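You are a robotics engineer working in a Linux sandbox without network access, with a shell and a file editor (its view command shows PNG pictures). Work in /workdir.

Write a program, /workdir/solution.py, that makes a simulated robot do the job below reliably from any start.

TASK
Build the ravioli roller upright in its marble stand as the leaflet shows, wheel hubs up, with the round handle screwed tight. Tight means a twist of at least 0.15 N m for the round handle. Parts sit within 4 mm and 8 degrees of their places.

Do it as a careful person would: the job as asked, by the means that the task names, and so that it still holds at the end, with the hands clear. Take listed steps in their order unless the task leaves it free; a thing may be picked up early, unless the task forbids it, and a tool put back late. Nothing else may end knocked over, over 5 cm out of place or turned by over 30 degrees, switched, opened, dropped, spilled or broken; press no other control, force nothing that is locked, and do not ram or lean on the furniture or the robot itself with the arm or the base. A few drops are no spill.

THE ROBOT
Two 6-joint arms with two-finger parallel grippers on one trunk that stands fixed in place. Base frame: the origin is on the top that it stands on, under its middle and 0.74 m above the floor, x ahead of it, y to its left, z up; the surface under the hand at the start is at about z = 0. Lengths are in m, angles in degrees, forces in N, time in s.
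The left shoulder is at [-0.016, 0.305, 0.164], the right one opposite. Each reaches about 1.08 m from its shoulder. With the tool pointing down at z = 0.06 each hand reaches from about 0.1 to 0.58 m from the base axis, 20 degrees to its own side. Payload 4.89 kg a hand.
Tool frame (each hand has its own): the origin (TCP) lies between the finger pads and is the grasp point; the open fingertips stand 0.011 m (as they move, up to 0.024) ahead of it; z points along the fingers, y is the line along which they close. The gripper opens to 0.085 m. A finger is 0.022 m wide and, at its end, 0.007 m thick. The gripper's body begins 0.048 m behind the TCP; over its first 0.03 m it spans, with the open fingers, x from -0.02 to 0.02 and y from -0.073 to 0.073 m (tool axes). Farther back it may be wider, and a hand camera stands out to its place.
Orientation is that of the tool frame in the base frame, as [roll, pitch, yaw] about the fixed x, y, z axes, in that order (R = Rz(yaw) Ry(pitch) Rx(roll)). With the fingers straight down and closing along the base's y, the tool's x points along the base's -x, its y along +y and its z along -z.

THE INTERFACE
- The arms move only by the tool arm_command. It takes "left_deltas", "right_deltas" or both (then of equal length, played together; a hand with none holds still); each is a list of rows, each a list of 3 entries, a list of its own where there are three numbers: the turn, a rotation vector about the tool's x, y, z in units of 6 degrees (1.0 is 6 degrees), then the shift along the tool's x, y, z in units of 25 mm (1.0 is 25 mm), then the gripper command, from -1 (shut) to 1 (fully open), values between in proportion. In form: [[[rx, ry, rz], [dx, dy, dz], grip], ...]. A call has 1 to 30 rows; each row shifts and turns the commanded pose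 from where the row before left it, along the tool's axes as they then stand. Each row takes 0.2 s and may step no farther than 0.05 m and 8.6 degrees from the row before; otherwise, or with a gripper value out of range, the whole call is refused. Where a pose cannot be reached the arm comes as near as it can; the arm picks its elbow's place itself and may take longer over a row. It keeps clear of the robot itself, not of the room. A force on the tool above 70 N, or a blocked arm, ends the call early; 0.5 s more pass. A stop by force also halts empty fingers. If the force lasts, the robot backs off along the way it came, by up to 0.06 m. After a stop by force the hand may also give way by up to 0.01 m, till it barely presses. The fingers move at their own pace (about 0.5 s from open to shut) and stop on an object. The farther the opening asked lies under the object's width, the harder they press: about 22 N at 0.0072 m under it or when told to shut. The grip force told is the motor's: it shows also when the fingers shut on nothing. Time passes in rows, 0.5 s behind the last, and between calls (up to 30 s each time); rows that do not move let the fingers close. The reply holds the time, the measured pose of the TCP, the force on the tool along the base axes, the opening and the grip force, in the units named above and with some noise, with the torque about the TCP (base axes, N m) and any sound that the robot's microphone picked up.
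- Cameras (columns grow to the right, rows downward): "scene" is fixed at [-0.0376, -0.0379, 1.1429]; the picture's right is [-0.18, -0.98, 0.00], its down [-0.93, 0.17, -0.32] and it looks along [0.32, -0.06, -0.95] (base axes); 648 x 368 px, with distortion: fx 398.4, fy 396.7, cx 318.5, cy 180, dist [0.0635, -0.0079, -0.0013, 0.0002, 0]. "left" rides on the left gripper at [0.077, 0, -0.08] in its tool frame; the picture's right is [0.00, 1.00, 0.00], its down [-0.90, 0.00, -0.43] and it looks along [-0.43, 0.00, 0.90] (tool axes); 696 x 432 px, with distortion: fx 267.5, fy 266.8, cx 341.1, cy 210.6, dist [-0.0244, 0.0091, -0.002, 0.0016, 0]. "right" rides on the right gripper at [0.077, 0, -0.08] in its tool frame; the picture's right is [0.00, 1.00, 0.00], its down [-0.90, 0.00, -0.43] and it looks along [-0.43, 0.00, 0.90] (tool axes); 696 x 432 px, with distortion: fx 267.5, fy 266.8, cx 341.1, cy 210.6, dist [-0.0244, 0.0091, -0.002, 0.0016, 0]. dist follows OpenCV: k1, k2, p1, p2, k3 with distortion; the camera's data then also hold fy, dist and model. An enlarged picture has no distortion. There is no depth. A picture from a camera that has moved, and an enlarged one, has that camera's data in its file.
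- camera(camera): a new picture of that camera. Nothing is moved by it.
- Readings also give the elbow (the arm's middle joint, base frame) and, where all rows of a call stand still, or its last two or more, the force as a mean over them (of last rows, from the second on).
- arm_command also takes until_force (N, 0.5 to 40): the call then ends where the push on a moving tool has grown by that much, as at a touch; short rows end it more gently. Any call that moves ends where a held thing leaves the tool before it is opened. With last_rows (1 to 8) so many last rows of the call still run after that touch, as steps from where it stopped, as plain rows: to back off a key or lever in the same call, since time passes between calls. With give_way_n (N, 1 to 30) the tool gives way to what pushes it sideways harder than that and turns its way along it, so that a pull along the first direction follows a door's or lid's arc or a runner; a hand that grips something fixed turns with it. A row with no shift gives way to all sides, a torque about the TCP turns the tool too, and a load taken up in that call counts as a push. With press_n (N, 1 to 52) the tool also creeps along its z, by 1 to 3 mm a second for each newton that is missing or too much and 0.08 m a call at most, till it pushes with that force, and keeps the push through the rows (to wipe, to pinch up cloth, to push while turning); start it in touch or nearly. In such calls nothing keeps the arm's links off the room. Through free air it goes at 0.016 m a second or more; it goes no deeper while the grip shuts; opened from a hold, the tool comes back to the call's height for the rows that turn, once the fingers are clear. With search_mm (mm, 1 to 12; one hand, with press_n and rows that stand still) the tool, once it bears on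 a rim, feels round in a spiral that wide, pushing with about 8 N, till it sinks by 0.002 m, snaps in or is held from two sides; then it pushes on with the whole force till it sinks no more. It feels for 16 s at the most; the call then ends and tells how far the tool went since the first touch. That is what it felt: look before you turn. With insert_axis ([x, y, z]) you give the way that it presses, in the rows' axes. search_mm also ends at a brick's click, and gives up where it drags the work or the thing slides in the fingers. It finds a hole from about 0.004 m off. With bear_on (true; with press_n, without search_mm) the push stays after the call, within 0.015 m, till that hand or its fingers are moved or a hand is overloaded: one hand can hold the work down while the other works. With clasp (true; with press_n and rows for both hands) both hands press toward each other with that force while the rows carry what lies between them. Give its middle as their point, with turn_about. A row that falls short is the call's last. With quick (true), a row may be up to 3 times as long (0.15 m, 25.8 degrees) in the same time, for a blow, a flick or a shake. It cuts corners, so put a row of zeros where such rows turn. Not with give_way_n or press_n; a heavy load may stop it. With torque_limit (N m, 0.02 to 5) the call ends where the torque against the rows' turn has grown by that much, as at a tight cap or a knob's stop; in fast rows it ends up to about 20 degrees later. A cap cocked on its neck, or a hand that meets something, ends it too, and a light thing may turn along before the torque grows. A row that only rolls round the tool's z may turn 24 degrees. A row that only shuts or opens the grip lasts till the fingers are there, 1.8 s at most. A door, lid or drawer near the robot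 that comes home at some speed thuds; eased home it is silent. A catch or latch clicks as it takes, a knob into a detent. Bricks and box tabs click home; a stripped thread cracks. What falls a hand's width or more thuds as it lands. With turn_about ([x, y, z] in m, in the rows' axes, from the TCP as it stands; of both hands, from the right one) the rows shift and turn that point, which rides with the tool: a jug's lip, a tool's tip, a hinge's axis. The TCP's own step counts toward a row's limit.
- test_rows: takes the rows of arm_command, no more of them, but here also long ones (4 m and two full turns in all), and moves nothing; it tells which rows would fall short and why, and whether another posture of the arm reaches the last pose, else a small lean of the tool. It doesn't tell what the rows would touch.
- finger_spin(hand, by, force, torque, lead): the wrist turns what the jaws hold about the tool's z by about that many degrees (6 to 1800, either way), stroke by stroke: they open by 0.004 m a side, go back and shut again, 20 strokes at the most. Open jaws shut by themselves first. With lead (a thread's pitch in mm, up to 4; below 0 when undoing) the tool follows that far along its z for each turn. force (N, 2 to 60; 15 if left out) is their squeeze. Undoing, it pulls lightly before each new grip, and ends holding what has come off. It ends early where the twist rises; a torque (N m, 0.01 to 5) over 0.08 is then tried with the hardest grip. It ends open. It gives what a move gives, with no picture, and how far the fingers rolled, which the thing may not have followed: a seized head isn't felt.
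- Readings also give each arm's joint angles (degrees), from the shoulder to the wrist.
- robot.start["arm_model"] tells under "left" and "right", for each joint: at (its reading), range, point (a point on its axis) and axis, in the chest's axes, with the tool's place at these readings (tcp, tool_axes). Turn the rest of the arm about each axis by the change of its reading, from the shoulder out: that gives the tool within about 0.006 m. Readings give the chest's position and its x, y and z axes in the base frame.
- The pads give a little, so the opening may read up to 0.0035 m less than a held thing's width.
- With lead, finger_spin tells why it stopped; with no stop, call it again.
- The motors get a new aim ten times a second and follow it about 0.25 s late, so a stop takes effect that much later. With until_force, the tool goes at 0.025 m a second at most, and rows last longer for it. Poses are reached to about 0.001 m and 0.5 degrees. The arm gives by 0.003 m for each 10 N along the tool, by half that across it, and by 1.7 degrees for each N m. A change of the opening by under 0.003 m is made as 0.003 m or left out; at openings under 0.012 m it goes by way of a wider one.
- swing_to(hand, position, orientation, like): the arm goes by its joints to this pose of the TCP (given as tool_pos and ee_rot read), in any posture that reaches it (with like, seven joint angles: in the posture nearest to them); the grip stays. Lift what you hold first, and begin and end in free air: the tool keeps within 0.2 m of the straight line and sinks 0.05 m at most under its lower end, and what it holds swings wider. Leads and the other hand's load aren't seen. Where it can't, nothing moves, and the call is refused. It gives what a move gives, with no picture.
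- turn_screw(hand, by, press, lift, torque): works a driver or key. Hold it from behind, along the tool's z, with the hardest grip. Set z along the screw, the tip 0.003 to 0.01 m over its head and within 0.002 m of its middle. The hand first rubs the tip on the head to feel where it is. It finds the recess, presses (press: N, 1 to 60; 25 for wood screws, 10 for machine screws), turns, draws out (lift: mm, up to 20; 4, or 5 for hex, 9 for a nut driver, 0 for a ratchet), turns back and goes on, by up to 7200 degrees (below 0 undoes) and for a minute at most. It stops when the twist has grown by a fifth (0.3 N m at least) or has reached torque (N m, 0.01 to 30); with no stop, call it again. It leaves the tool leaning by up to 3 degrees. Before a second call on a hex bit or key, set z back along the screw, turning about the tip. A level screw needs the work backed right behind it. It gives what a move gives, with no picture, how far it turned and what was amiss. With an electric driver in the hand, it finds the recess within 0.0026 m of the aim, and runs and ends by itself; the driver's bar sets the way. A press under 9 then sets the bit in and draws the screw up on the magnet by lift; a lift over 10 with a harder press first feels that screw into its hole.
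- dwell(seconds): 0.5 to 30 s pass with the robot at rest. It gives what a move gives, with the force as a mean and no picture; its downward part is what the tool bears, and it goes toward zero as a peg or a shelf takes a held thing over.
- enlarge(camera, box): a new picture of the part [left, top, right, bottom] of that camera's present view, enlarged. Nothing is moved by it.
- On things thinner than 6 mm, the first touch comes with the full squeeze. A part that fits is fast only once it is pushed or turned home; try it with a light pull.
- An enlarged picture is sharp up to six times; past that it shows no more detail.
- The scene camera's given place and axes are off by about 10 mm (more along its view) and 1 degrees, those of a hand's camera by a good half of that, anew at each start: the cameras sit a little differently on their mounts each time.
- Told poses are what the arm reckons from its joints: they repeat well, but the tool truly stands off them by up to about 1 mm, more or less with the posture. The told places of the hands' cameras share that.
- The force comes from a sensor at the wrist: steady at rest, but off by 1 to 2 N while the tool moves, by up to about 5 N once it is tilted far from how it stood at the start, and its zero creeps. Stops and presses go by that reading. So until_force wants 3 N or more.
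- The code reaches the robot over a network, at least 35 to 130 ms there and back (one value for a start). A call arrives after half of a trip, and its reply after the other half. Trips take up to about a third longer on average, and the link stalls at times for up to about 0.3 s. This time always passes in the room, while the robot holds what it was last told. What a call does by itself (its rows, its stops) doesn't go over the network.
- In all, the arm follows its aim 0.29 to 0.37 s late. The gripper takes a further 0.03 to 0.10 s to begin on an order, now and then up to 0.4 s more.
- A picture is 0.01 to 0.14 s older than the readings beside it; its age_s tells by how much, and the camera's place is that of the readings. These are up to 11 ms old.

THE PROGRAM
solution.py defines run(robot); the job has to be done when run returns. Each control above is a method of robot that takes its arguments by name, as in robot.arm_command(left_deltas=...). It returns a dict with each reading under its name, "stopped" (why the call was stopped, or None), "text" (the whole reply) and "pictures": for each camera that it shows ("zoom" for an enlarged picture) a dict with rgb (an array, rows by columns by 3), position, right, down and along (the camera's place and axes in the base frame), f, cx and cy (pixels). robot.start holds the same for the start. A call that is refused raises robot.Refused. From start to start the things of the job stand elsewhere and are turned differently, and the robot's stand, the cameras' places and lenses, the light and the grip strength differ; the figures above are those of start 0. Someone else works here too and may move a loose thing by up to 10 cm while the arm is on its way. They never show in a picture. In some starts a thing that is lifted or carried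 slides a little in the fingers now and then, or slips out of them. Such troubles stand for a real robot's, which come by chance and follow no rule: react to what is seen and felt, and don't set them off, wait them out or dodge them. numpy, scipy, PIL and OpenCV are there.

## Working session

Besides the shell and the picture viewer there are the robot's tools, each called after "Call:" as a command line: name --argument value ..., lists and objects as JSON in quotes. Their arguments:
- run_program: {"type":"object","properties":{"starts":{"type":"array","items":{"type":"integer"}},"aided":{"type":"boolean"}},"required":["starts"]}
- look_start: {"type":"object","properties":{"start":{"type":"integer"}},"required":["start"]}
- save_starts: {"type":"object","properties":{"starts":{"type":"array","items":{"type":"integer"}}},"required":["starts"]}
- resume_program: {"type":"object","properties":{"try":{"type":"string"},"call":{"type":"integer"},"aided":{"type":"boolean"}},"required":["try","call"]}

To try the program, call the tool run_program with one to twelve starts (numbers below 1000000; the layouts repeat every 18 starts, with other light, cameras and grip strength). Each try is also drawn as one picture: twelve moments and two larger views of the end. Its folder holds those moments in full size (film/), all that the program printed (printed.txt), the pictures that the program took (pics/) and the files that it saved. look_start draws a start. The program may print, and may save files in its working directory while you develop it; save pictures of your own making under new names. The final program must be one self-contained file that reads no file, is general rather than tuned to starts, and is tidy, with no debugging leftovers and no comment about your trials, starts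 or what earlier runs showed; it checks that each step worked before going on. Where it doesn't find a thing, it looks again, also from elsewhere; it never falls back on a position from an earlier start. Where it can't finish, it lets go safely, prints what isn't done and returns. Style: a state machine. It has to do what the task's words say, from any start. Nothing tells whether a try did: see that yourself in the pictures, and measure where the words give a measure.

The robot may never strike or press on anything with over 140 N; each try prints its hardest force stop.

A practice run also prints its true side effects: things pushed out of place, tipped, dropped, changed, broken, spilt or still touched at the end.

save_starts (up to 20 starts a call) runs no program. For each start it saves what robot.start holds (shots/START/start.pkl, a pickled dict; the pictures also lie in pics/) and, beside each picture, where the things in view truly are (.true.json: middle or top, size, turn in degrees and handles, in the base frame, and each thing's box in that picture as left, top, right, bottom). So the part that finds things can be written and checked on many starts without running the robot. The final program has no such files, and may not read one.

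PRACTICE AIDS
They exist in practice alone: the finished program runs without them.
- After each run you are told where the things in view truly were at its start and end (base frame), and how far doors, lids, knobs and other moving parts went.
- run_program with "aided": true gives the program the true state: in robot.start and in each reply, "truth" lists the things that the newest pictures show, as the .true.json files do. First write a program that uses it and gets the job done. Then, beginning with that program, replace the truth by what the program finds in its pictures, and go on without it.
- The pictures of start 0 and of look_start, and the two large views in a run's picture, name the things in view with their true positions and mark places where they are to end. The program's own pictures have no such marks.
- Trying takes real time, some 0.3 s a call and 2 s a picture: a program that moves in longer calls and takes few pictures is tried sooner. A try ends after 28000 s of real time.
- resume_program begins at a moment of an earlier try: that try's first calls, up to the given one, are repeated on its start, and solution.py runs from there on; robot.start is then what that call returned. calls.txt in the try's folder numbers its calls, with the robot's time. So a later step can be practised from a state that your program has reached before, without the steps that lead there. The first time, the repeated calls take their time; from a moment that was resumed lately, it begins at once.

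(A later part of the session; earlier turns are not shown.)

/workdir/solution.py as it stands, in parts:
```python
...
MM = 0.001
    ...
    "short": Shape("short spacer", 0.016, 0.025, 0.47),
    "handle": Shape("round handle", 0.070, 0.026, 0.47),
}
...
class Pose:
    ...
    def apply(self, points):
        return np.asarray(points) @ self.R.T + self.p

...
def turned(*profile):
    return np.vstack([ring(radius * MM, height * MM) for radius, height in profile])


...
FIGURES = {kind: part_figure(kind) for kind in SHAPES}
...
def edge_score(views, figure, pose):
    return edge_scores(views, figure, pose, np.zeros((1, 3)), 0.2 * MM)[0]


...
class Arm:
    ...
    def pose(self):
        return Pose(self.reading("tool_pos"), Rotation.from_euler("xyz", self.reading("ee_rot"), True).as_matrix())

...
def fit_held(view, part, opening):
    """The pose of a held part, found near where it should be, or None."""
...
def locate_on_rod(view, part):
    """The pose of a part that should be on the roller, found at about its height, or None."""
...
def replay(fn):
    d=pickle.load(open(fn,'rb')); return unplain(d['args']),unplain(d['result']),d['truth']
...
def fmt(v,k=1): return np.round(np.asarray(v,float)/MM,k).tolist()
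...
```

View /workdir/v/a.png

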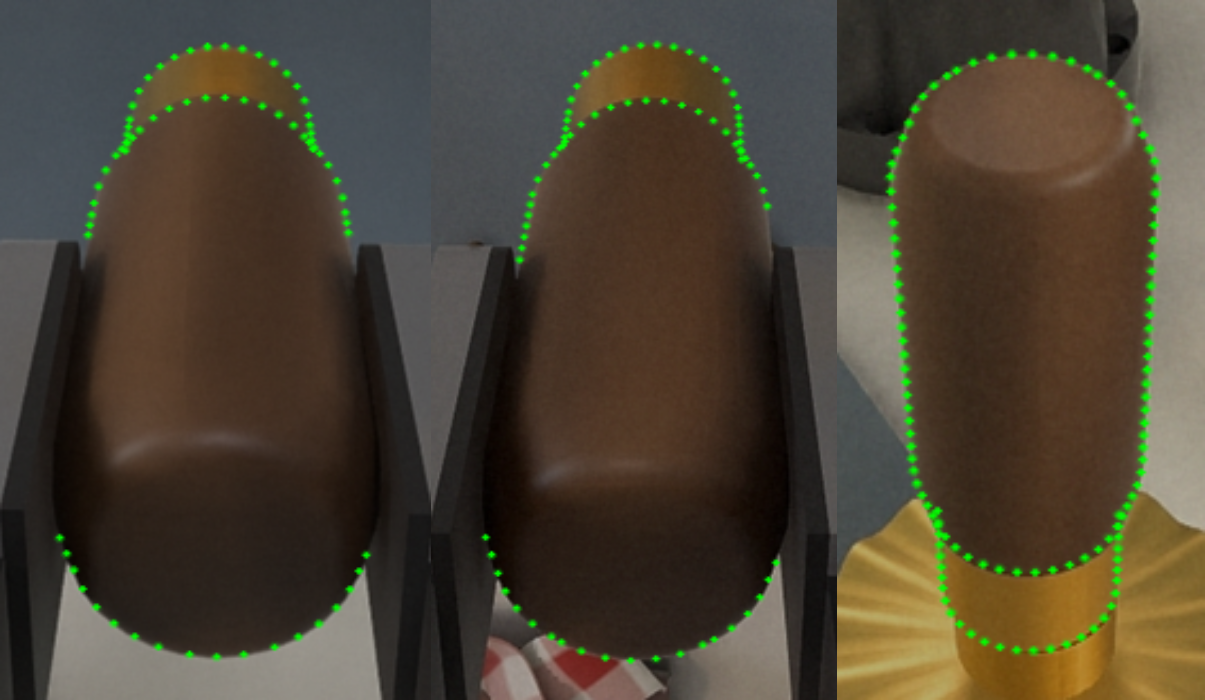

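```bash
cd /workdir && cat > /tmp/t.py <<'EOF'
import sys,glob; sys.path.insert(0,'/workdir')
from solution import *
D=[];E=[]
for s in sorted(glob.glob('runs/01[68]_*')):
    D.append(replay(sorted(glob.glob(s+'/rec/*fit_held.pkl'))[-1])); E.append(replay(sorted(glob.glob(s+'/rec/*locate_on_rod.pkl'))[-1]))
base=FIGURES['handle']
def tr(T): return np.array([t for t in T if t['name']=='round handle'][0]['centre'])
for rf,rw,r0,rt in ((10.5,12.9,11,10.5),(10.5,13,11,10.5),(10.7,13,11,10.5),(11,13,11,10.5),(10.7,13,11,11),(10.7,13.2,11,10.5),(10.5,13,11.5,11)):
    b=[turned((rf,0),(rf,15)),turned((r0,15),(rw,22),(rw,62.5),(rt,68.5),(9,70))]
    FIGURES['handle']=base._replace(bodies=b)
    P=[fit_held(*a) for a,r,T in D]; e=np.array([a[0].tool.R.T@(p.apply([0,0,.035])-tr(T)) for p,(a,r,T) in zip(P,D)])/MM
    sc=np.mean([edge_score([a[0]],FIGURES['handle'],p) for p,(a,r,T) in zip(P,D)])
    P=[locate_on_rod(*a) for a,r,T in E]
    print(rf,rw,r0,rt,'held',e.mean(0).round(1),e.std(0).round(1),'%.2f'%sc,'rod',[fmt(p.p[2]+.035-tr(T)[2]) for p,(a,r,T) in zip(P,E)],'%.2f'%np.mean([edge_score([a[0]],FIGURES['handle'],p) for p,(a,r,T) in zip(P,E)]))
print([tr(T)[2] for a,r,T in E],E[0][0][1].pose.p)
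EOF
python3 /tmp/t.py
```

```text
10.5 12.9 11 10.5 held [ 0.7 -0.  -1.1] [0.7 0.2 0.4] 0.79 rod [-1.7, 0.2, 0.7, -0.6, 0.9, 0.6] 0.81
10.5 13 11 10.5 held [ 0.4 -0.  -0.7] [0.7 0.2 0.4] 0.79 rod [-3.4, -0.1, 0.3, -0.9, 0.8, 0.2] 0.80
10.7 13 11 10.5 held [ 0.4 -0.  -0.8] [0.8 0.2 0.5] 0.78 rod [-2.3, -0.1, 0.3, -1.4, 0.7, 0.3] 0.80
11 13 11 10.5 held [ 0.4 -0.  -1. ] [0.8 0.2 0.5] 0.73 rod [-2.3, -0.6, 0.3, -1.8, 0.1, -0.4] 0.75
10.7 13 11 11 held [-0.1 -0.1  0.2] [0.7 0.2 0.4] 0.77 rod [-2.5, -0.4, -0.5, -2.5, -0.7, -0.0] 0.79
10.7 13.2 11 10.5 held [-0.3 -0.1  0. ] [0.8 0.2 0.5] 0.74 rod [-3.7, -0.5, -1.9, -1.0, -1.1, -1.4] 0.77
10.5 13 11.5 11 held [-0.7 -0.1  0.9] [0.7 0.2 0.3] 0.79 rod [-2.4, -0.5, -0.4, -2.4, -0.4, -0.1] 0.82
[np.float64(0.29), np.float64(0.29), np.float64(0.289), np.float64(0.29), np.float64(0.289), np.float64(0.289)] [0.32654731 0.02304879 0.25299958]
```

```bash
cd /workdir && grep -h -B1 "left the tool" runs/017*/calls.log | cut -c1-150; grep -A14 "left the tool" runs/017_start0/log.txt | grep "wheel err" | cut -c1-100
```

```text
455.4 right arm_command 14 p [-45.3, -244.3, 434.1] F [0.1, 0.1, 0.3] T [-0.01, 0.04, 0.0] open 85.1 grip 0.0  
459.6 left arm_command 17 p [222.8, -109.8, 323.9] F [-1.0, -2.7, -0.5] T [0.25, 0.0, -0.2] open 0.0 grip 18.4 stopped in row 17 (left hand): the held
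--
596.6 left arm_command 1 p [234.6, -78.8, 315.1] F [-2.3, -0.5, -2.1] T [0.15, -0.15, -0.24] open 18.7 grip 21.6  
600.9 left arm_command 17 p [-37.9, 230.3, 440.6] F [0.8, -0.6, -0.9] T [0.11, 0.09, 0.0] open 0.0 grip 17.8 stopped in row 17 (left hand): the held t
--
463.9 left arm_command 1 p [131.1, -99.0, 25.7] F [0.8, -0.9, 0.5] T [-0.02, 0.07, 0.12] open 24.8 grip 37.8  
465.6 left arm_command 6 p [130.1, -98.8, 79.5] F [1.5, -0.6, 0.2] T [-0.02, 0.13, 0.19] open 0.0 grip 30.5 stopped in row 6 (left hand): the held thi
    [387.0, 148.0, 22.0] wheel err [0.6, -0.1, 3.2] tilt 0/0
    [282.0, 68.0, 19.0] wheel err [0.5, 0.1, -0.5] tilt 0/0
    [407.0, 51.0, 19.0] wheel err [0.6, 0.2, -0.5] tilt 0/0
    [90.0, -125.0, 7.0] wheel err [0.9, 0.1, -0.5] tilt 0/0
    [391.0, -54.0, 19.0] wheel err [0.8, -0.1, -0.5] tilt 0/0
    [387.0, 148.0, 22.0] wheel err [0.6, -0.1, 3.2] tilt 0/0
    [407.0, 51.0, 19.0] wheel err [0.6, 0.2, -0.5] tilt 0/0
    [90.0, -125.0, 7.0] wheel err [0.9, 0.1, -0.5] tilt 0/0
    [391.0, -54.0, 19.0] wheel err [0.8, -0.1, -0.5] tilt 0/0
    [17.0, 198.0, 12.0] wheel err [1.0, -0.4, 5.5] tilt 12/180
```

```bash
cd /workdir && ls && wc -l src/*.py && cat src/10_head.py src/20_model.py
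```

```text
exp
pics
runs
shots
solution.py
src
start0
tools
v
x.sh
  122 src/10_head.py
  353 src/20_model.py
  249 src/25_view.py
  151 src/30_arm.py
  202 src/40_grasp.py
  320 src/50_find.py
  414 src/80_job.py
 1811 total
"""Builds the ravioli roller upright in its marble stand.

The hand cameras find the parts and are calibrated on the marble's pattern. Wheels and spacers
are held with the hand leaning, so that the rod passes in front of it and each can be carried
down to its seat. A part that can't be taken that way where it lies is first set on a free spot.
Every move is checked against a model of the robot and of the things around it.
"""
import itertools
from collections import Counter, namedtuple
from contextlib import suppress
from enum import Enum, auto
from functools import cached_property

import cv2
import numpy as np
from scipy.optimize import least_squares
from scipy.spatial.transform import Rotation

MM = 0.001
EYE = np.eye(3)
UP = EYE[2]
HANDS = ("left", "right")
SIDE = {"left": 1, "right": -1}

# The parts. A part's frame has its origin in the middle of its foot and z along its axis.
Shape = namedtuple("Shape", "name height width hue")
SHAPES = {
    "axle": Shape("axle", 0.240, 0.022, 0.47),
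    "wheel": Shape("fluted wheel", 0.013, 0.020, 0.78),
    "long": Shape("long spacer", 0.030, 0.025, 0.62),
    "short": Shape("short spacer", 0.016, 0.025, 0.47),
    "handle": Shape("round handle", 0.070, 0.026, 0.47),
}
LEAFLET = ("axle", "wheel", "long", "wheel", "short", "wheel", "short", "wheel", "long", "wheel", "handle")
AXLE_WOOD = 0.072
WHEEL_RADIUS = 0.028
RIM_HEIGHT = 0.0018
ROD_RADIUS = 0.004
BORE_RADIUS = 0.0045
THREAD_PITCH_MM = 1.25
BOARD_HALF = np.array([0.15, 0.31])
BOARD_TOP = 0.012
STAND_HALF = 0.068
STAND_TOP = BOARD_TOP + 0.040
SOCKET_FLOOR = STAND_TOP - 0.028
TIP_HEIGHT = SOCKET_FLOOR + SHAPES["axle"].height


class Setback(Exception):
    """A step did not work; the state machine decides how to go on."""


# ---------------------------------------------------------------- frames

def unit(v):
    v = np.asarray(v, float)
    return v / np.linalg.norm(v, axis=-1, keepdims=True)


def turn(rotation_vector):
    return Rotation.from_rotvec(rotation_vector).as_matrix()


def turn_of(matrix):
    return Rotation.from_matrix(matrix).as_rotvec()


def about(axis, degrees):
    return turn(np.asarray(axis, float) * np.radians(degrees))


def angle_between(a, b):
    return np.degrees(np.arccos(np.clip(unit(a) @ unit(b), -1, 1)))


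def axes_along(z):
    """Axes whose third one is z, with the first one as near to straight up as it can be."""
    z = unit(z)
    x = UP if abs(z[2]) < 0.7 else EYE[0]
    x = unit(x - z * (x @ z))
    return np.column_stack([x, np.cross(z, x), z])


class Pose:
    def __init__(self, p=(0, 0, 0), R=EYE):
        self.p, self.R = np.array(p, float), np.array(R, float)

    def __matmul__(self, other):
        return Pose(self.p + self.R @ other.p, self.R @ other.R)

    def inverse(self):
        return Pose(-self.R.T @ self.p, self.R.T)

    def apply(self, points):
        return np.asarray(points) @ self.R.T + self.p

    def local(self, points):
        return (np.asarray(points) - self.p) @ self.R

    def shifted(self, by):
        return Pose(self.p + by, self.R)

    def spun(self, degrees):
        return Pose(self.p, self.R @ about(UP, degrees))

    def toward(self, other, share):
        return Pose(self.p + (other.p - self.p) * share, self.R @ turn(turn_of(self.R.T @ other.R) * share))

    def gap(self, other):
        """Distance and angle in degrees to another pose."""
        return np.linalg.norm(other.p - self.p), np.degrees(np.linalg.norm(turn_of(self.R.T @ other.R)))

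    @property
    def z(self):
        return self.R[:, 2]


def tool_axes(azimuth, lean):
    """The tool pointing down with its camera toward the azimuth, then leaning so that the camera rises."""
    return about(UP, azimuth) @ np.diag([1.0, -1.0, -1.0]) @ about(EYE[1], lean)


# ---------------------------------------------------------------- the robot's shape

UPPER_ARM, FOREARM, WRIST_OFFSET, WRIST_LINK, TOOL_LENGTH = 0.425, 0.392, 0.134, 0.100, 0.242
JOINT_LOW = np.array([-160.0, -85.0, 15.0, -58.0, 18.0, -170.0])
JOINT_HIGH = np.array([160.0, 100.0, 160.0, 255.0, 162.0, 170.0])
CAMERA_MOUNT = Pose([0.077, 0, -0.08], np.column_stack([[0, 1, 0], unit([-0.9026, 0, -0.4305]),
                                                        unit([-0.4305, 0, 0.9026])]))
FULL_OPENING = 0.085


def arm_base(hand):
    return np.array([0.06, 0.42 * SIDE[hand], 0.164])


def forward(hand, joints):
    """For rows of joint angles: TCP places, tool axes and the links as capsules (end, end, radius)."""
    side, base = SIDE[hand], arm_base(hand)
    q = np.radians(np.atleast_2d(joints)).T[:, :, None]
    out = EYE[0] * np.cos(q[0]) - side * EYE[1] * np.sin(q[0])
    across = np.cross(UP, out)
    inner = -side * across
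    link = [out * np.sin(a) + UP * np.cos(a) for a in (q[1], q[1] + q[2], q[1] + q[2] - q[3] + np.pi / 2)]
    elbow = base + UPPER_ARM * link[0]
    wrist = elbow + FOREARM * link[1]
    centre = wrist + WRIST_OFFSET * inner + WRIST_LINK * link[2]
    z = inner * np.cos(q[4]) - np.cross(link[2], across) * np.sin(q[4])
    x = -link[2] * np.cos(q[5]) + side * np.cross(z, link[2]) * np.sin(q[5])
    shoulder = base + 0 * out
    capsules = [(shoulder - 0.12 * UP, shoulder + 0.02 * UP, 0.085),
                (shoulder, shoulder + 0.158 * inner, 0.075),
                (shoulder + 0.138 * inner, elbow + 0.138 * inner, 0.055),
                (elbow + 0.02 * inner, elbow + 0.147 * inner, 0.060),
                (elbow + 0.007 * inner, wrist + 0.007 * inner, 0.042),
                (wrist - 0.013 * inner, wrist + 0.127 * inner, 0.043),
                (centre - 0.112 * link[2], centre + 0.010 * link[2], 0.043),
                (centre - 0.020 * z, centre + 0.080 * z, 0.043)]
    return centre + TOOL_LENGTH * z, np.stack([x, np.cross(z, x), z], -1), capsules


def tool_pose(hand, joints):
    p, R, _ = forward(hand, joints)
    return Pose(p[0], R[0])


def inverse(hand, poses):
    """Rows of joint angles for tool poses, elbow up; NaN where a pose is out of reach."""
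    side = SIDE[hand]
    R = np.array([pose.R for pose in poses])
    x, z = R[:, :, 0], R[:, :, 2]
    centre = np.array([pose.p for pose in poses]) - TOOL_LENGTH * z - arm_base(hand)

    def dot(a, b):
        return (a * b).sum(-1)

    with np.errstate(invalid="ignore", divide="ignore"):
        heading = np.arctan2(centre[:, 1], centre[:, 0]) + side * np.arcsin(WRIST_OFFSET / np.hypot(*centre.T[:2]))
        out = np.column_stack([np.cos(heading), np.sin(heading), 0 * heading])
        across = np.cross(UP, out)
        link = unit(np.cross(z, across))
        wrist = centre - WRIST_LINK * link
        reach, height = dot(wrist, out), wrist[:, 2]
        bend = np.arccos((reach ** 2 + height ** 2 - UPPER_ARM ** 2 - FOREARM ** 2) / (2 * UPPER_ARM * FOREARM))
        lift = np.arctan2(reach, height) - np.arctan2(FOREARM * np.sin(bend), UPPER_ARM + FOREARM * np.cos(bend))
        pitch = lift + bend + np.pi / 2 - np.arctan2(dot(link, out), link[:, 2])
        q = np.degrees(np.column_stack([-side * heading, lift, bend, (pitch + 1.3) % (2 * np.pi) - 1.3,
                                        np.arccos(-side * dot(z, across)),
                                        -side * np.arctan2(dot(np.cross(-link, x), z), dot(-link, x))]))
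        q[~((q >= JOINT_LOW) & (q <= JOINT_HIGH)).all(1)] = np.nan
    return q


def fingertip(opening):
    """How far the fingertips stand ahead of the TCP."""
    return 0.024 - 0.057 + np.sqrt(0.057 ** 2 - (opening / 2 - 0.0064) ** 2)


def hand_spheres(opening):
    """The hand as rows of x, y, z, radius and the room that each sphere is to be given."""
    half, tip = opening / 2 / MM, fingertip(opening) / MM
    outer, inner = np.array([half + 24, tip - 49]), np.array([half + 6.5, tip - 43])
    finger = [(x, half + y, tip, 0, 0) for x in (-11, 0, 11) for y in (0, 7)]
    finger += [(x, half + 3.5, tip - z, 3.5, 0) for x in (-8, 0, 8) for z in (3.5, 10, 17, 25, 33)]
    finger += [(0, half + 7, tip - z, 8, 0) for z in (12, 22, 32)]
    for x in (-8, 8):
        finger += [(x, *inner, 8, 2), (x, *outer, 9, 2), (x, *(inner + (13, -67)) / 2, 11, 2)]
        finger += [(x, *(outer + ((64, -68) - outer) * t), 11, 2) for t in (0.5, 1)]
    rows = finger + [(x, -y, z, r, room) for x, y, z, r, room in finger]
    rows += [(0, y, -68, 20, 2) for y in (-22, 0, 22)]
    rows += [(-43, y, z, 13, 3) for y in (-7, 7) for z in (-74, -94)]
    rows += [(-54, y, z, 0, 3) for y in (-14, 14) for z in (-63, -104)]
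    rows += [(0, 0, z, 41, 4) for z in (-105, -130)]
    rows += [(79, 0, -82, 21, 2), (50, 0, -99, 10, 2)]
    return np.array(rows, float) * MM


class Solid:
    """A box or a cylinder along z, with rounded edges; a cylinder of no radius is a capsule."""

    def __init__(self, pose, half, rounding=0.0):
        self.pose, self.half, self.rounding = pose, np.array(half, float), rounding
        extent = self.half if len(half) == 3 else self.half[[0, 0, 1]]
        self.reach = np.abs(pose.R) @ extent + rounding

    @classmethod
    def capsule(cls, a, b, radius):
        a, b = np.ravel(a), np.ravel(b)
        return cls(Pose((a + b) / 2, axes_along(b - a)), (0, np.linalg.norm(b - a) / 2), radius)

    def distance(self, points):
        p = np.abs(self.pose.local(points))
        if len(self.half) == 2:
            p = np.stack([np.hypot(p[..., 0], p[..., 1]), p[..., 2]], -1)
        p -= self.half
        return np.linalg.norm(np.maximum(p, 0), axis=-1) + np.minimum(p.max(-1), 0) - self.rounding

    def hides(self, points, eye, margin):
        """Which points lie behind the solid, made smaller by the margin, as seen from the eye."""
        start = self.pose.local(points)
        way = self.pose.local(eye) - start + 1e-12
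        half = self.half + self.rounding - margin
        if len(half) == 3:
            ends = (np.array([-half, half])[:, None] - start) / way
        else:
            square, lead = (way[:, :2] ** 2).sum(1), (start * way)[:, :2].sum(1)
            root = np.sqrt(np.maximum(lead ** 2 - square * ((start[:, :2] ** 2).sum(1) - half[0] ** 2), 0))
            ends = np.array([np.column_stack([(side * root - lead) / square, (side * half[1] - start[:, 2]) / way[:, 2]])
                             for side in (-1, 1)])
        return np.maximum(ends.min(0).max(1), 0) < np.minimum(ends.max(0).min(1), 1)


def link_solids(hand, joints):
    return [Solid.capsule(*capsule) for capsule in forward(hand, joints)[2]]


def arm_solids(hand, joints):
    tool = tool_pose(hand, joints)
    return link_solids(hand, joints) + [Solid(tool @ Pose([0.02, 0, -0.10]), (0.08, 0.04, 0.045)),
                                        Solid(tool @ Pose([0, 0, -0.03]), (0.02, 0.075, 0.054))]


def gripper_solids(tool, opening):
    """The gripper as its own camera sees it, a little larger than it is."""
    half, tip = opening / 2 / MM, fingertip(opening) / MM
    bars = [((half + 3.5, tip + 2), (half + 3.5, tip - 40), 13, 5.5),
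            ((half + 10, tip - 4), (half + 14, tip - 50), 15, 9),
            ((half + 7, tip - 38), (13, -67), 21, 7),
            ((half + 22, tip - 42), (64, -68), 16, 12),
            ((20, -48), (20, -100), 24, 24)]
    solids = []
    for (a, b, width, thickness), side in itertools.product(bars, (-1, 1)):
        a, b = (np.array([0, y * side, z]) * MM for y, z in (a, b))
        along = unit(b - a)
        solids.append(Solid(tool @ Pose((a + b) / 2, np.column_stack([EYE[0], np.cross(along, EYE[0]), along])),
                            (width * MM, thickness * MM, np.linalg.norm(b - a) / 2)))
    return solids


POST = [Solid(Pose([-0.002, 0, 0.04]), (0.052, 0.04)),
        Solid(Pose([-0.03, 0, 0.098]), (0.104, 0.032, 0.016)),
        Solid.capsule([-0.007, 0, 0.1], [-0.23, 0, 1.1], 0.03)]


# ---------------------------------------------------------------- what stands around

class Part:
    def __init__(self, kind, pose):
        self.kind, self.shape, self.pose = kind, SHAPES[kind], pose

    @property
    def middle(self):
        return self.pose.apply([0, 0, (AXLE_WOOD if self.kind == "axle" else self.shape.height) / 2])

    def solids(self):
        def piece(low, high, *across):
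            return Solid(self.pose @ Pose([0, 0, (low + high) / 2]), (*across, (high - low) / 2))

        half, height = self.shape.width / 2, self.shape.height
        if self.kind == "axle":
            return [piece(0, AXLE_WOOD, half, half), piece(AXLE_WOOD, height, ROD_RADIUS)]
        if self.kind == "wheel":
            return [piece(0, 0.0035, WHEEL_RADIUS), piece(0, height, half)]
        return [piece(0, height, half)]

    def spheres(self):
        """The part in its own frame, in the form of hand_spheres."""
        half, height = self.shape.width / 2, self.shape.height
        if self.kind == "wheel":
            rows = [(0.02 * np.cos(a), 0.02 * np.sin(a), 0.004, 0.01) for a in np.arange(8) * np.pi / 4]
        elif self.kind == "axle":
            rows = [(0, 0, z, 0.016 if z < AXLE_WOOD else 0.008) for z in np.arange(0.01, height, 0.015)]
        else:
            rows = [(0, 0, z, half * 1.2) for z in np.arange(0.007, height, 0.008)]
        return np.column_stack([rows, np.zeros(len(rows))])


class Scene:
    """What is known of the things on the table."""

    def __init__(self):
        self.board = None
        self.stand = None
        self.surveyed = False
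        self.loose = []
        self.built = []
        self.clutter = []
        self.floors = [Solid(Pose([0.3, 0, -0.5]), (2, 2, 0.5))]

    def set_board(self, pose):
        self.board = pose
        self.floors[1:] = [Solid(pose, (*BOARD_HALF, BOARD_TOP))]

    def set_stand(self, pose):
        self.stand = pose
        for part in self.built:
            part.pose = pose.shifted(UP * part.pose.p[2])

    def seat(self):
        """Where the foot of the next part is to sit."""
        heights = [AXLE_WOOD if part.kind == "axle" else part.shape.height for part in self.built]
        return self.stand.shifted(UP * (SOCKET_FLOOR + sum(heights)))

    def zones(self):
        """Where the arms keep out: beyond the work space, and around the wall, the leaflet and the cloths."""
        zones = [Solid(Pose([-0.9, 0, 0]), (0.5, 2, 2))]
        zones += [Solid(Pose([0, 1.38 * side, 0]), (2, 0.5, 2)) for side in (-1, 1)]
        if self.board is None:
            return zones + [Solid(Pose([x, 0, 0]), (0.5, 2, z)) for x, z in ((0.85, 0.27), (1.12, 2))]
        slope = about(EYE[1], -55)
        far, end = BOARD_HALF
        return zones + [
            Solid(self.board @ Pose([0.865, 0, 0]), (0.5, 2, 2)),
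            Solid(self.board @ Pose([far + 0.012, 0.255, 0], slope) @ Pose([0.17, 0, -0.1]), (0.175, 0.29, 0.1)),
            Solid(self.board @ Pose([far + 0.14, -0.14, 0]), (0.005, 0.025, 0.02), 0.09),
            Solid(self.board @ Pose([0.1, -end - 0.24, 0]), (0.15, 0.12, 0.04), 0.04)]

    def things(self, without=()):
        solids = list(POST)
        if self.stand is not None and self.stand not in without:
            solids.append(Solid(self.stand, (STAND_HALF, STAND_HALF, STAND_TOP)))
        for part in self.loose + self.built:
            if part not in without:
                solids += part.solids()
        return solids

    def solids(self, without=()):
        unseen = [] if self.surveyed else [Solid(Pose(), (2, 2, 0.08))]
        return self.floors + self.zones() + self.things(without) + self.clutter + unseen

    def support(self, points):
        """Height of the surface under points."""
        on_board = (np.abs(self.board.local(points)[..., :2]) < BOARD_HALF).all(-1)
        on_stand = (np.abs(self.stand.local(points)[..., :2]) < STAND_HALF).all(-1)
        return np.maximum(on_board * BOARD_TOP, on_stand * STAND_TOP)


ARM_ROOM = 0.010
ENOUGH_ROOM = 0.030


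def arm_spheres(capsules):
    """Spheres along the capsules: their centres by posture, their radii and their links' numbers."""
    centres, radii, links = [], [], []
    for number, (a, b, radius) in enumerate(capsules):
        count = int(np.linalg.norm(a[0] - b[0]) / 0.04) + 2
        centres += [a + (b - a) * t for t in np.linspace(0, 1, count)]
        radii += [radius] * count
        links += [number] * count
    return np.stack(centres, 1), np.array(radii), np.array(links)


def clearance(hand, joints, spheres, solids):
    """The least spare room of each posture, with these spheres on the tool; below zero it is not safe."""
    joints = np.atleast_2d(joints)
    result = np.full(len(joints), -1.0)
    valid = ~np.isnan(joints).any(1)
    if not valid.any():
        return result
    p, R, capsules = forward(hand, joints[valid])
    centres, radii, links = arm_spheres(capsules)
    moving = links >= 2
    points = np.concatenate([centres[:, moving], np.einsum("nij,kj->nki", R, spheres[:, :3]) + p[:, None]], 1)
    radii = np.concatenate([radii[moving] + ARM_ROOM, spheres[:, 3] + spheres[:, 4]])
    links = np.concatenate([links[moving], np.full(len(spheres), len(capsules))])
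    room = np.full(points.shape[:2], ENOUGH_ROOM)
    for solid in solids:
        near = (np.abs(points - solid.pose.p) < solid.reach + (radii + ENOUGH_ROOM)[:, None]).all(-1)
        if near.any():
            room[near] = np.minimum(room[near], solid.distance(points[near]) - radii[np.nonzero(near)[1]])
    for number, first in ((0, 5), (1, 5), (2, 5), (4, 8)):
        a, b, radius = capsules[number]
        offset, span = points[:, links >= first] - a[:, None], (b - a)[:, None]
        share = np.clip((offset * span).sum(-1) / (span * span).sum(-1), 0, 1)
        gap = np.linalg.norm(offset - share[..., None] * span, axis=-1) - radius - radii[links >= first] - 0.004
        room[:, links >= first] = np.minimum(room[:, links >= first], gap)
    result[valid] = room.min(1)
    return result


# ---------------------------------------------------------------- paths

TRAVEL_ROOM = 0.012
JOINT_LEVER = np.array([1.0, 1.0, 0.8, 0.5, 0.45, 0.2])


def joint_distance(a, b):
    return np.linalg.norm((np.asarray(a) - b) * JOINT_LEVER, axis=-1)


def plan_path(hand, start, goal, spheres, solids, rng):
    """Corners of a free path in joint space, or None."""
    at_ends = clearance(hand, [start, goal], spheres, solids)

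    def free(a, b):
        steps = np.linspace(a, b, int(joint_distance(a, b) / 1.2) + 2)
        wanted = np.minimum.reduce([np.full(len(steps), TRAVEL_ROOM)] + [
            room - MM + joint_distance(steps, end) * 0.0006 for end, room in zip((start, goal), at_ends)])
        return all((clearance(hand, steps[k], spheres, solids) >= wanted[k]).all()
                   for k in (slice(4, None, 8), slice(None)) if len(steps[k]))

    def shortened(path):
        kept = [0]
        while kept[-1] < len(path) - 1:
            kept.append(next(k for k in range(len(path) - 1, kept[-1], -1)
                             if k == kept[-1] + 1 or free(path[kept[-1]], path[k])))
        return [path[k] for k in kept]

    if free(start, goal):
        return [start, goal]
    ends = [tool_pose(hand, q) for q in (start, goal)]
    for height in (0.16, 0.24, 0.32, 0.40):
        raised = inverse(hand, [pose.shifted(UP * max(height - pose.p[2], 0.01)) for pose in ends])
        path = [start, *raised[~np.isnan(raised).any(1)], goal]
        if all(free(a, b) for a, b in zip(path, path[1:])):
            return shortened(path)

    low = np.maximum(np.minimum(start, goal) - (35, 45, 45, 50, 45, 50), JOINT_LOW)
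    high = np.minimum(np.maximum(start, goal) + (35, 20, 25, 50, 45, 50), JOINT_HIGH)
    trees = ([[start]], [[goal]])
    for attempt in range(500):
        grown, other = trees[attempt % 2], trees[1 - attempt % 2]
        aim = rng.uniform(low, high)
        branch = min(grown, key=lambda path: joint_distance(path[-1], aim))
        new = branch[-1] + (aim - branch[-1]) * min(1, rng.uniform(6, 30) / joint_distance(branch[-1], aim))
        if not free(branch[-1], new):
            continue
        grown.append(branch + [new])
        meeting = min(other, key=lambda path: joint_distance(path[-1], new))
        if free(new, meeting[-1]):
            path = grown[-1] + meeting[::-1]
            return shortened(path if attempt % 2 == 0 else path[::-1])
    return None
```

```bash
cd /workdir && cat src/25_view.py src/30_arm.py
```

```text
# ---------------------------------------------------------------- pictures

FAINT = 0.07        # the contrast at which an edge counts half


class View:
    """An undistorted picture, the place of its camera and the solids that may hide things in it."""

    def __init__(self, picture, tool, mount, white, screens):
        self.rgb, self.focal, self.centre = picture["rgb"], picture["f"], np.array([picture["cx"], picture["cy"]])
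        self.tool, self.camera, self.white, self.screens = tool, tool @ mount, white, screens
        self.size = np.array(self.rgb.shape[1::-1])
        self.smoothed = {}

    def project(self, points):
        local = self.camera.local(points)
        return local[..., :2] / np.maximum(local[..., 2:], MM) * self.focal + self.centre

    def rays(self, pixels):
        flat = (np.asarray(pixels, float) - self.centre) / self.focal
        return np.concatenate([flat, np.ones_like(flat[..., :1])], -1) @ self.camera.R.T

    def on_level(self, pixels, height):
        rays = self.rays(pixels)
        return self.camera.p + rays * (height - self.camera.p[2]) / np.minimum(rays[..., 2:], -MM)

    def pixel_size(self, point):
        return max(self.camera.local(point)[2], 0.01) / self.focal

    def shows(self, points):
        pixels = self.project(points)
        shown = ((pixels > 3) & (pixels < self.size - 4)).all(1)
        low, high = np.minimum(points.min(0), self.camera.p), np.maximum(points.max(0), self.camera.p)
        for solid in self.screens:
            if (solid.pose.p + solid.reach > low).all() and (solid.pose.p - solid.reach < high).all():
                shown &= ~solid.hides(points, self.camera.p, MM)
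        return shown

    def sample(self, image, points):
        """The image's values where a two-dimensional array of points shows."""
        pixels = self.project(points).astype(np.float32)
        return cv2.remap(image, pixels[..., 0], pixels[..., 1], cv2.INTER_LINEAR, borderMode=cv2.BORDER_REPLICATE)

    def cover(self, points, grown=0.0):
        """Mask of the convex outline of the points, grown by so many pixels."""
        mask = np.zeros(self.rgb.shape[:2], np.uint8)
        hull = cv2.convexHull(np.clip(self.project(points), -4000, 4000).round().astype(np.int32))
        cv2.fillConvexPoly(mask, hull, 1)
        cv2.polylines(mask, [hull], True, 1, int(2 * grown) + 1)
        return mask > 0

    def balanced(self, blur):
        return (cv2.GaussianBlur(self.rgb.astype(np.float32), (0, 0), blur) + 6) / self.white

    @cached_property
    def colours(self):
        """Warmth (red over blue: high on wood and brass) and hue (0 on red, 1 on yellow)."""
        red, green, blue = cv2.split(np.log(self.balanced(1.0)))
        return red - blue, (green - blue) / np.maximum(red - blue, 0.1)

    def tones(self, blur):
        """Brightness and two colour ratios, scaled so that their steps are contrasts."""
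        blur = 2 ** (round(2 * np.log2(max(blur, 1.0))) / 2)
        if blur not in self.smoothed:
            red, green, blue = cv2.split(self.balanced(blur))
            light = (red + green + blue) / 3
            total = light + 0.08
            tones = cv2.merge([np.sqrt(total) * 2.5, 1.5 * (red - blue) / total, (2 * green - red - blue) / total])
            self.smoothed[blur] = tones * 2.5 * blur
        return self.smoothed[blur]

    def edge_field(self, blur):
        """Strength (0 to 1) and doubled direction of the edge at each pixel, as complex numbers."""
        key = ("field", round(2 * np.log2(max(blur, 1.0))))
        if key not in self.smoothed:
            tones = self.tones(blur)
            slope = (cv2.Sobel(tones, -1, 1, 0) + 1j * cv2.Sobel(tones, -1, 0, 1)) / 8
            field = (slope ** 2).sum(2) / ((np.abs(slope) ** 2).sum(2) + FAINT ** 2)
            field[[0, -1]] = field[:, [0, -1]] = 0
            self.smoothed[key] = field.astype(np.complex64)
        return self.smoothed[key]


def white_of(rgb):
    """The colour of the brightest large things in a picture: the table, the marble and the paper."""
    smooth = cv2.GaussianBlur(rgb.astype(np.float32), (0, 0), 2) + 6
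    bright = smooth.min(2)
    return np.median(smooth[bright >= np.percentile(bright, 70)], 0)


# ---------------------------------------------------------------- the outlines of things

# bodies: corner points of convex pieces; creases: other edges; solids: what hides the figure's own edges;
# spacing: how far apart the edges are sampled; bulk: corner points of all that is wood or brass
Figure = namedtuple("Figure", "bodies creases solids spacing bulk", defaults=[None])


def ring(radius, height):
    angles = np.linspace(0, 2 * np.pi, 49)
    return np.column_stack([radius * np.cos(angles), radius * np.sin(angles), 0 * angles + height])


def turned(*profile):
    return np.vstack([ring(radius * MM, height * MM) for radius, height in profile])


def rectangle(half_x, half_y, height, rounding=0.0):
    angles = np.radians([90 * corner + part for corner in range(4) for part in (1, 30, 60, 89)] + [1])
    x, y = np.cos(angles), np.sin(angles)
    return np.column_stack([np.sign(x) * (half_x - rounding) + rounding * x,
                            np.sign(y) * (half_y - rounding) + rounding * y, 0 * x + height])


def part_figure(kind):
    def solid(low, high, *across):
        return Solid(Pose([0, 0, (low + high) / 2 * MM]), np.array([*across, (high - low) / 2]) * MM)

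    if kind == "axle":
        wood = np.vstack([rectangle(half, half, z, 0.002) for half, z in
                          ((0.009, 0), (0.011, 0.002), (0.011, AXLE_WOOD - 0.002), (0.009, AXLE_WOOD))])
        return Figure([wood, turned((4, 72), (4, 239))], [], [solid(1, 71, 10.5, 10.5), solid(71, 239, 4)], 0.003, wood)
    if kind == "handle":
        bodies = [turned((10.5, 0), (10.5, 15)), turned((11, 15), (12.9, 22), (12.9, 62.5), (10.5, 68.5), (9, 70))]
        return Figure(bodies, [], [solid(0, 68.5, 10.5), solid(22, 62.5, 12.9)], 0.002, np.vstack(bodies))
    half, height = SHAPES[kind].width / 2, SHAPES[kind].height
    rings = [ring(radius, z) for radius in (half, BORE_RADIUS) for z in (0, height)]
    core = solid(0, height / MM, half / MM)
    if kind == "wheel":
        rim = ring(WHEEL_RADIUS, RIM_HEIGHT)
        return Figure([], [rim, *rings[1:]], [core, solid(1.3, 2.3, 26)], 0.0015, np.vstack([rim, rings[1]]))
    return Figure([np.vstack(rings[:2])], rings, [core], 0.0015, np.vstack(rings[:2]))


FIGURES = {kind: part_figure(kind) for kind in SHAPES}
TIP_FIGURE = Figure([turned((4, -1.35), (4, -6))], [ring(0.00265, 0), ring(ROD_RADIUS, -0.00135)], [], 0.0005)
STAND_FIGURE = Figure([], [rectangle(half, half, STAND_TOP - MM) for half in (STAND_HALF, 0.012)], [], 0.006)
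BOARD_FIGURE = Figure([], [rectangle(*BOARD_HALF, BOARD_TOP - MM, 0.012)], [], 0.015)


def visible_edges(view, figure, pose):
    """Points on the edges that the view should show of a figure, and the directions across these edges."""
    eye = pose.local(view.camera.p)
    lines = list(figure.creases)
    for body in figure.bodies:
        local = view.camera.local(pose.apply(body))
        hull = cv2.convexHull((local[:, :2] / np.maximum(local[:, 2:], MM)).astype(np.float32), returnPoints=False)
        lines.append(body[np.append(hull, hull[0])])
    points, tangents = [], []
    for line in lines:
        steps = np.diff(line, axis=0)
        ends = np.cumsum(np.linalg.norm(steps, axis=1))
        marks = np.arange(figure.spacing / 2, ends[-1], figure.spacing)
        piece = np.searchsorted(ends, marks)
        tangents.append(unit(steps[piece]))
        points.append(line[piece + 1] - tangents[-1] * (ends[piece] - marks)[:, None])
    points, tangents = np.vstack(points), np.vstack(tangents)
    across = np.cross(unit(points - eye), tangents)
    shown = (np.linalg.norm(across, axis=1) > 0.25) & view.shows(pose.apply(points))
    for solid in figure.solids:
        shown &= ~solid.hides(points, eye, 0.3 * MM)
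    return pose.apply(points[shown]), unit(across[shown]) @ pose.R.T


def edge_scores(views, figure, pose, shifts, blur):
    """How well the pictures show the figure's edges, from 0 to 1, for each shift of the pose."""
    total, count = np.zeros(len(shifts)), 10
    for view in views:
        points, across = visible_edges(view, figure, pose)
        if not len(points):
            continue
        tangents = np.cross(unit(points - view.camera.p), across)
        normals = (view.project(points + tangents * 0.1 * MM) - view.project(points)) @ [1j, -1]
        field = view.edge_field(blur / view.pixel_size(points.mean(0)))
        x, y, z = (view.camera.local(points).T.astype(np.float32)[:, None]
                   + (shifts @ view.camera.R).T.astype(np.float32)[:, :, None])
        scale = view.focal / np.maximum(z, MM)
        columns, rows = (np.clip(v * scale + np.float32(middle + 0.5), 0, size - 1).astype(np.int32)
                         for v, middle, size in zip((x, y), view.centre, view.size))
        total += (field[rows, columns] @ (np.conj(normals) / np.abs(normals)).astype(np.complex64) ** 2).real
        count += len(points)
    return total / count


def grid(reach, step, axes=EYE[:2]):
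    marks = np.arange(-int(reach / step), int(reach / step) + 1) * step
    flat = np.stack(np.meshgrid(marks, marks), -1).reshape(-1, 2)
    return flat[np.linalg.norm(flat, axis=1) <= reach] @ axes


def search(views, figure, poses, shifts, blur):
    """Each pose shifted to where it fits best, the best first."""
    scores = [edge_scores(views, figure, pose, shifts, blur) for pose in poses]
    order = sorted(range(len(poses)), key=lambda k: -scores[k].max())
    return [poses[k].shifted(shifts[scores[k].argmax()]) for k in order]


def edge_gaps(view, points, across, reach):
    """How far across each point the nearest clear edge lies, and how far it can be trusted."""
    pixel = view.pixel_size(points.mean(0))
    reach = max(reach, 3.5 * pixel)
    marks = np.linspace(-reach, reach, 41)
    profiles = view.sample(view.tones(reach / pixel / 7), points[:, None] + across[:, None] * marks[:, None])
    contrast = np.linalg.norm(profiles[:, 4:] - profiles[:, :-4], axis=2) * pixel / (marks[4] - marks[0])
    before, here, after = contrast[:, :-2], contrast[:, 1:-1], contrast[:, 2:]
    marks = marks[3:-3]
    trust = (here > before) * (here >= after) * here ** 2 / (here ** 2 + FAINT ** 2)
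    best = np.arange(len(points)), (trust * here ** 0.3 * np.exp(-1.5 * (marks / reach) ** 2)).argmax(1)
    between = (after - before)[best] / np.maximum(2 * (2 * here - before - after)[best], 1e-9)
    return marks[best[1]] + np.clip(between, -1, 1) * (marks[1] - marks[0]), trust[best], reach


def refine(views, figure, pose, pivot, leeway, reach, axes=EYE):
    """Moves a figure onto the edges in the pictures.

    leeway tells how far it is likely to be off: three shifts along the axes (mm) and three turns
    about them (degrees), through the pivot.
    """
    spread = np.concatenate([np.multiply(leeway[:3], MM), np.radians(leeway[3:])])
    twist = np.zeros(6)

    def moved():
        turning = turn(axes @ twist[3:])
        return Pose(pivot + axes @ twist[:3] + turning @ (pose.p - pivot), turning @ pose.R)

    for share in (1, 0.7, 0.45, 0.3, 0.2, 0.2):
        rows = []
        for view in views:
            points, across = visible_edges(view, figure, moved())
            if len(points):
                gaps, trust, used = edge_gaps(view, points, across, max(reach * share, 0.6 * MM))
                lever = np.cross(points - pivot - axes @ twist[:3], across)
                rows.append(np.column_stack([across @ axes, lever @ axes, gaps, trust, 0 * gaps + used / 4]))
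        if not rows:
            break
        rows = np.vstack(rows)
        effect, (gaps, trust, scatter) = rows[:, :6], rows[:, 6:].T
        step = np.zeros(6)
        for softness in (4, 2, 1, 1):
            weights = trust / (1 + ((gaps - effect @ step) / (softness * scatter)) ** 2) ** 2
            weighted = effect.T * weights / scatter ** 2 * 25 / len(gaps)
            step = np.linalg.solve(weighted @ effect + np.diag(spread ** -2), weighted @ gaps - twist / spread ** 2)
        twist += step
    return moved()


def edge_score(views, figure, pose):
    return edge_scores(views, figure, pose, np.zeros((1, 3)), 0.2 * MM)[0]


# ---------------------------------------------------------------- moving an arm

ROW_SHIFT, ROW_TURN, MOST_ROWS = 0.025, 6.0, 30
PARKED = np.array([80.0, -42.0, 102.0, 60.0, 90.0, 60.0])


class Arm:
    """One arm with its hand, its camera and what it holds."""

    def __init__(self, robot, hand, scene, readings):
        self.robot, self.hand, self.scene, self.readings = robot, hand, scene, readings
        self.other = None
        self.mount = CAMERA_MOUNT
        self.calibrated = False
        self.lens = robot.start["pictures"][hand]
        self.white = white_of(self.lens["rgb"])
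        self.asked_opening = FULL_OPENING
        self.held = None            # the part in the fingers
        self.in_hand = None         # its pose in the tool frame
        self.failed_grasps = []
        self.rng = np.random.default_rng(0)

    def reading(self, name):
        return np.array(self.readings[f"{self.hand}_{name}"], float)

    @property
    def pose(self):
        return Pose(self.reading("tool_pos"), Rotation.from_euler("xyz", self.reading("ee_rot"), True).as_matrix())

    @property
    def joints(self):
        return self.reading("joint angles")[[0, 1, 3, 4, 5, 6]]

    @property
    def opening(self):
        return float(self.reading("opening"))

    def call(self, control, **arguments):
        reply = getattr(self.robot, control)(**arguments)
        self.readings.update(reply)
        return reply

    def spheres(self):
        spheres = hand_spheres(self.opening)
        if self.held is None:
            return spheres
        load = self.held.spheres()
        load[:, :3] = self.in_hand.apply(load[:, :3])
        return np.vstack([spheres, load])

    def obstacles(self, without=(), other_parked=True):
        joints = PARKED if other_parked else self.other.joints
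        return self.scene.solids(without) + arm_solids(self.other.hand, joints)

    def look(self, point=None, radius=None, without=()):
        """A view of all that the camera sees, or of what lies within a radius of a point."""
        size = np.array(self.lens["rgb"].shape[1::-1])
        low, high = np.zeros(2), size
        if point is not None:
            whole = View(self.lens, self.pose, self.mount, self.white, [])
            pixels = whole.project(Pose(point, axes_along(point - whole.camera.p)).apply(ring(radius, 0)))
            low, high = np.clip(pixels.min(0), 0, size - 60), np.clip(pixels.max(0), 60, size)
        picture = self.robot.enlarge(camera=self.hand, box=[int(v) for v in (*low, *high)])["pictures"]["zoom"]
        screens = (gripper_solids(self.pose, self.opening) + link_solids(self.hand, self.joints)
                   + arm_solids(self.other.hand, self.other.joints) + self.scene.things(without))
        if self.held is not None and self.held not in without:
            screens += Part(self.held.kind, self.pose @ self.in_hand).solids()
        return View(picture, self.pose, self.mount, self.white, screens)

    def rows(self, poses):
        """Rows for arm_command that lead through the poses."""
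        rows, at = [], self.pose
        grip = float(np.clip(2 * self.asked_opening / FULL_OPENING - 1, -1, 1))
        for goal in poses:
            distance, angle = at.gap(goal)
            count, start = int(max(distance / 0.049, angle / 8.4)) + 1, at
            for k in range(count):
                after = start.toward(goal, (k + 1) / count)
                step = at.inverse() @ after
                rows.append([(np.degrees(turn_of(step.R)) / ROW_TURN).tolist(), (step.p / ROW_SHIFT).tolist(), grip])
                at = after
        return rows

    def command(self, poses, **options):
        """Runs one call; tells why it ended early, or None."""
        return self.call("arm_command", **{f"{self.hand}_deltas": self.rows(poses)}, **options)["stopped"]

    def follow(self, poses):
        count = -(-len(poses) // (MOST_ROWS - 3))
        for chunk in np.array_split(np.arange(len(poses)), count):
            stopped = self.command([poses[k] for k in chunk])
            distance, angle = self.pose.gap(poses[chunk[-1]])
            if stopped or distance > 0.008 or angle > 4:
                raise Setback(f"the {self.hand} arm did not get where it was sent ({stopped})")

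    def between(self, goal, step):
        start = self.pose
        distance, angle = start.gap(goal)
        count = min(int(max(distance / step, angle / 6)) + 1, MOST_ROWS - 2)
        return [start.toward(goal, (k + 1) / count) for k in range(count)]

    def straight(self, goal, step=0.02):
        self.follow(self.between(goal, step))

    def settle(self, goal):
        """Goes straight to a near pose and takes out what is left of the error."""
        for _ in range(3):
            distance, angle = self.pose.gap(goal)
            if distance < 0.3 * MM and angle < 0.25:
                return
            self.straight(goal, 0.015)

    def feel(self, goal, force=5.0, step=0.004):
        """Goes straight toward a pose till the tool touches something; tells why it stopped, or None."""
        return self.command(self.between(goal, step), until_force=force)

    def grip(self, opening):
        self.asked_opening = min(opening, FULL_OPENING)
        self.rest()

    def rest(self):
        self.command([self.pose])

    def has_hold(self, width):
        return 0.88 * width - 0.002 < self.opening < 1.05 * width + 0.0015

    def travel(self, joints):
        """Goes to a posture by a free path, after the other arm has made room."""
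        self.other.park()
        self.run_path(joints, self.obstacles())

    def park(self):
        if joint_distance(self.joints, PARKED) > 3:
            self.run_path(PARKED, self.obstacles(other_parked=False))

    def run_path(self, goal, solids):
        path = plan_path(self.hand, self.joints, goal, self.spheres(), solids, self.rng)
        if path is None:
            raise Setback(f"no free path for the {self.hand} arm")
        pace = 0.03 if self.held else 0.042
        for a, b in zip(path, path[1:]):
            dense = np.linspace(a, b, 60)
            p, R, _ = forward(self.hand, dense)
            turns = np.degrees(np.linalg.norm(turn_of(R[:-1].transpose(0, 2, 1) @ R[1:]), axis=1))
            effort = np.maximum.reduce([np.linalg.norm(np.diff(p, axis=0), axis=1) / pace, turns / 7.5,
                                        np.abs(np.diff(dense, axis=0)).max(1) / 9])
            effort = np.concatenate([[0], np.cumsum(effort)])
            marks = np.interp(np.linspace(0, effort[-1], int(effort[-1]) + 2)[1:], effort, np.linspace(0, 1, 60))
            self.follow([tool_pose(self.hand, a + (b - a) * t) for t in marks])
```

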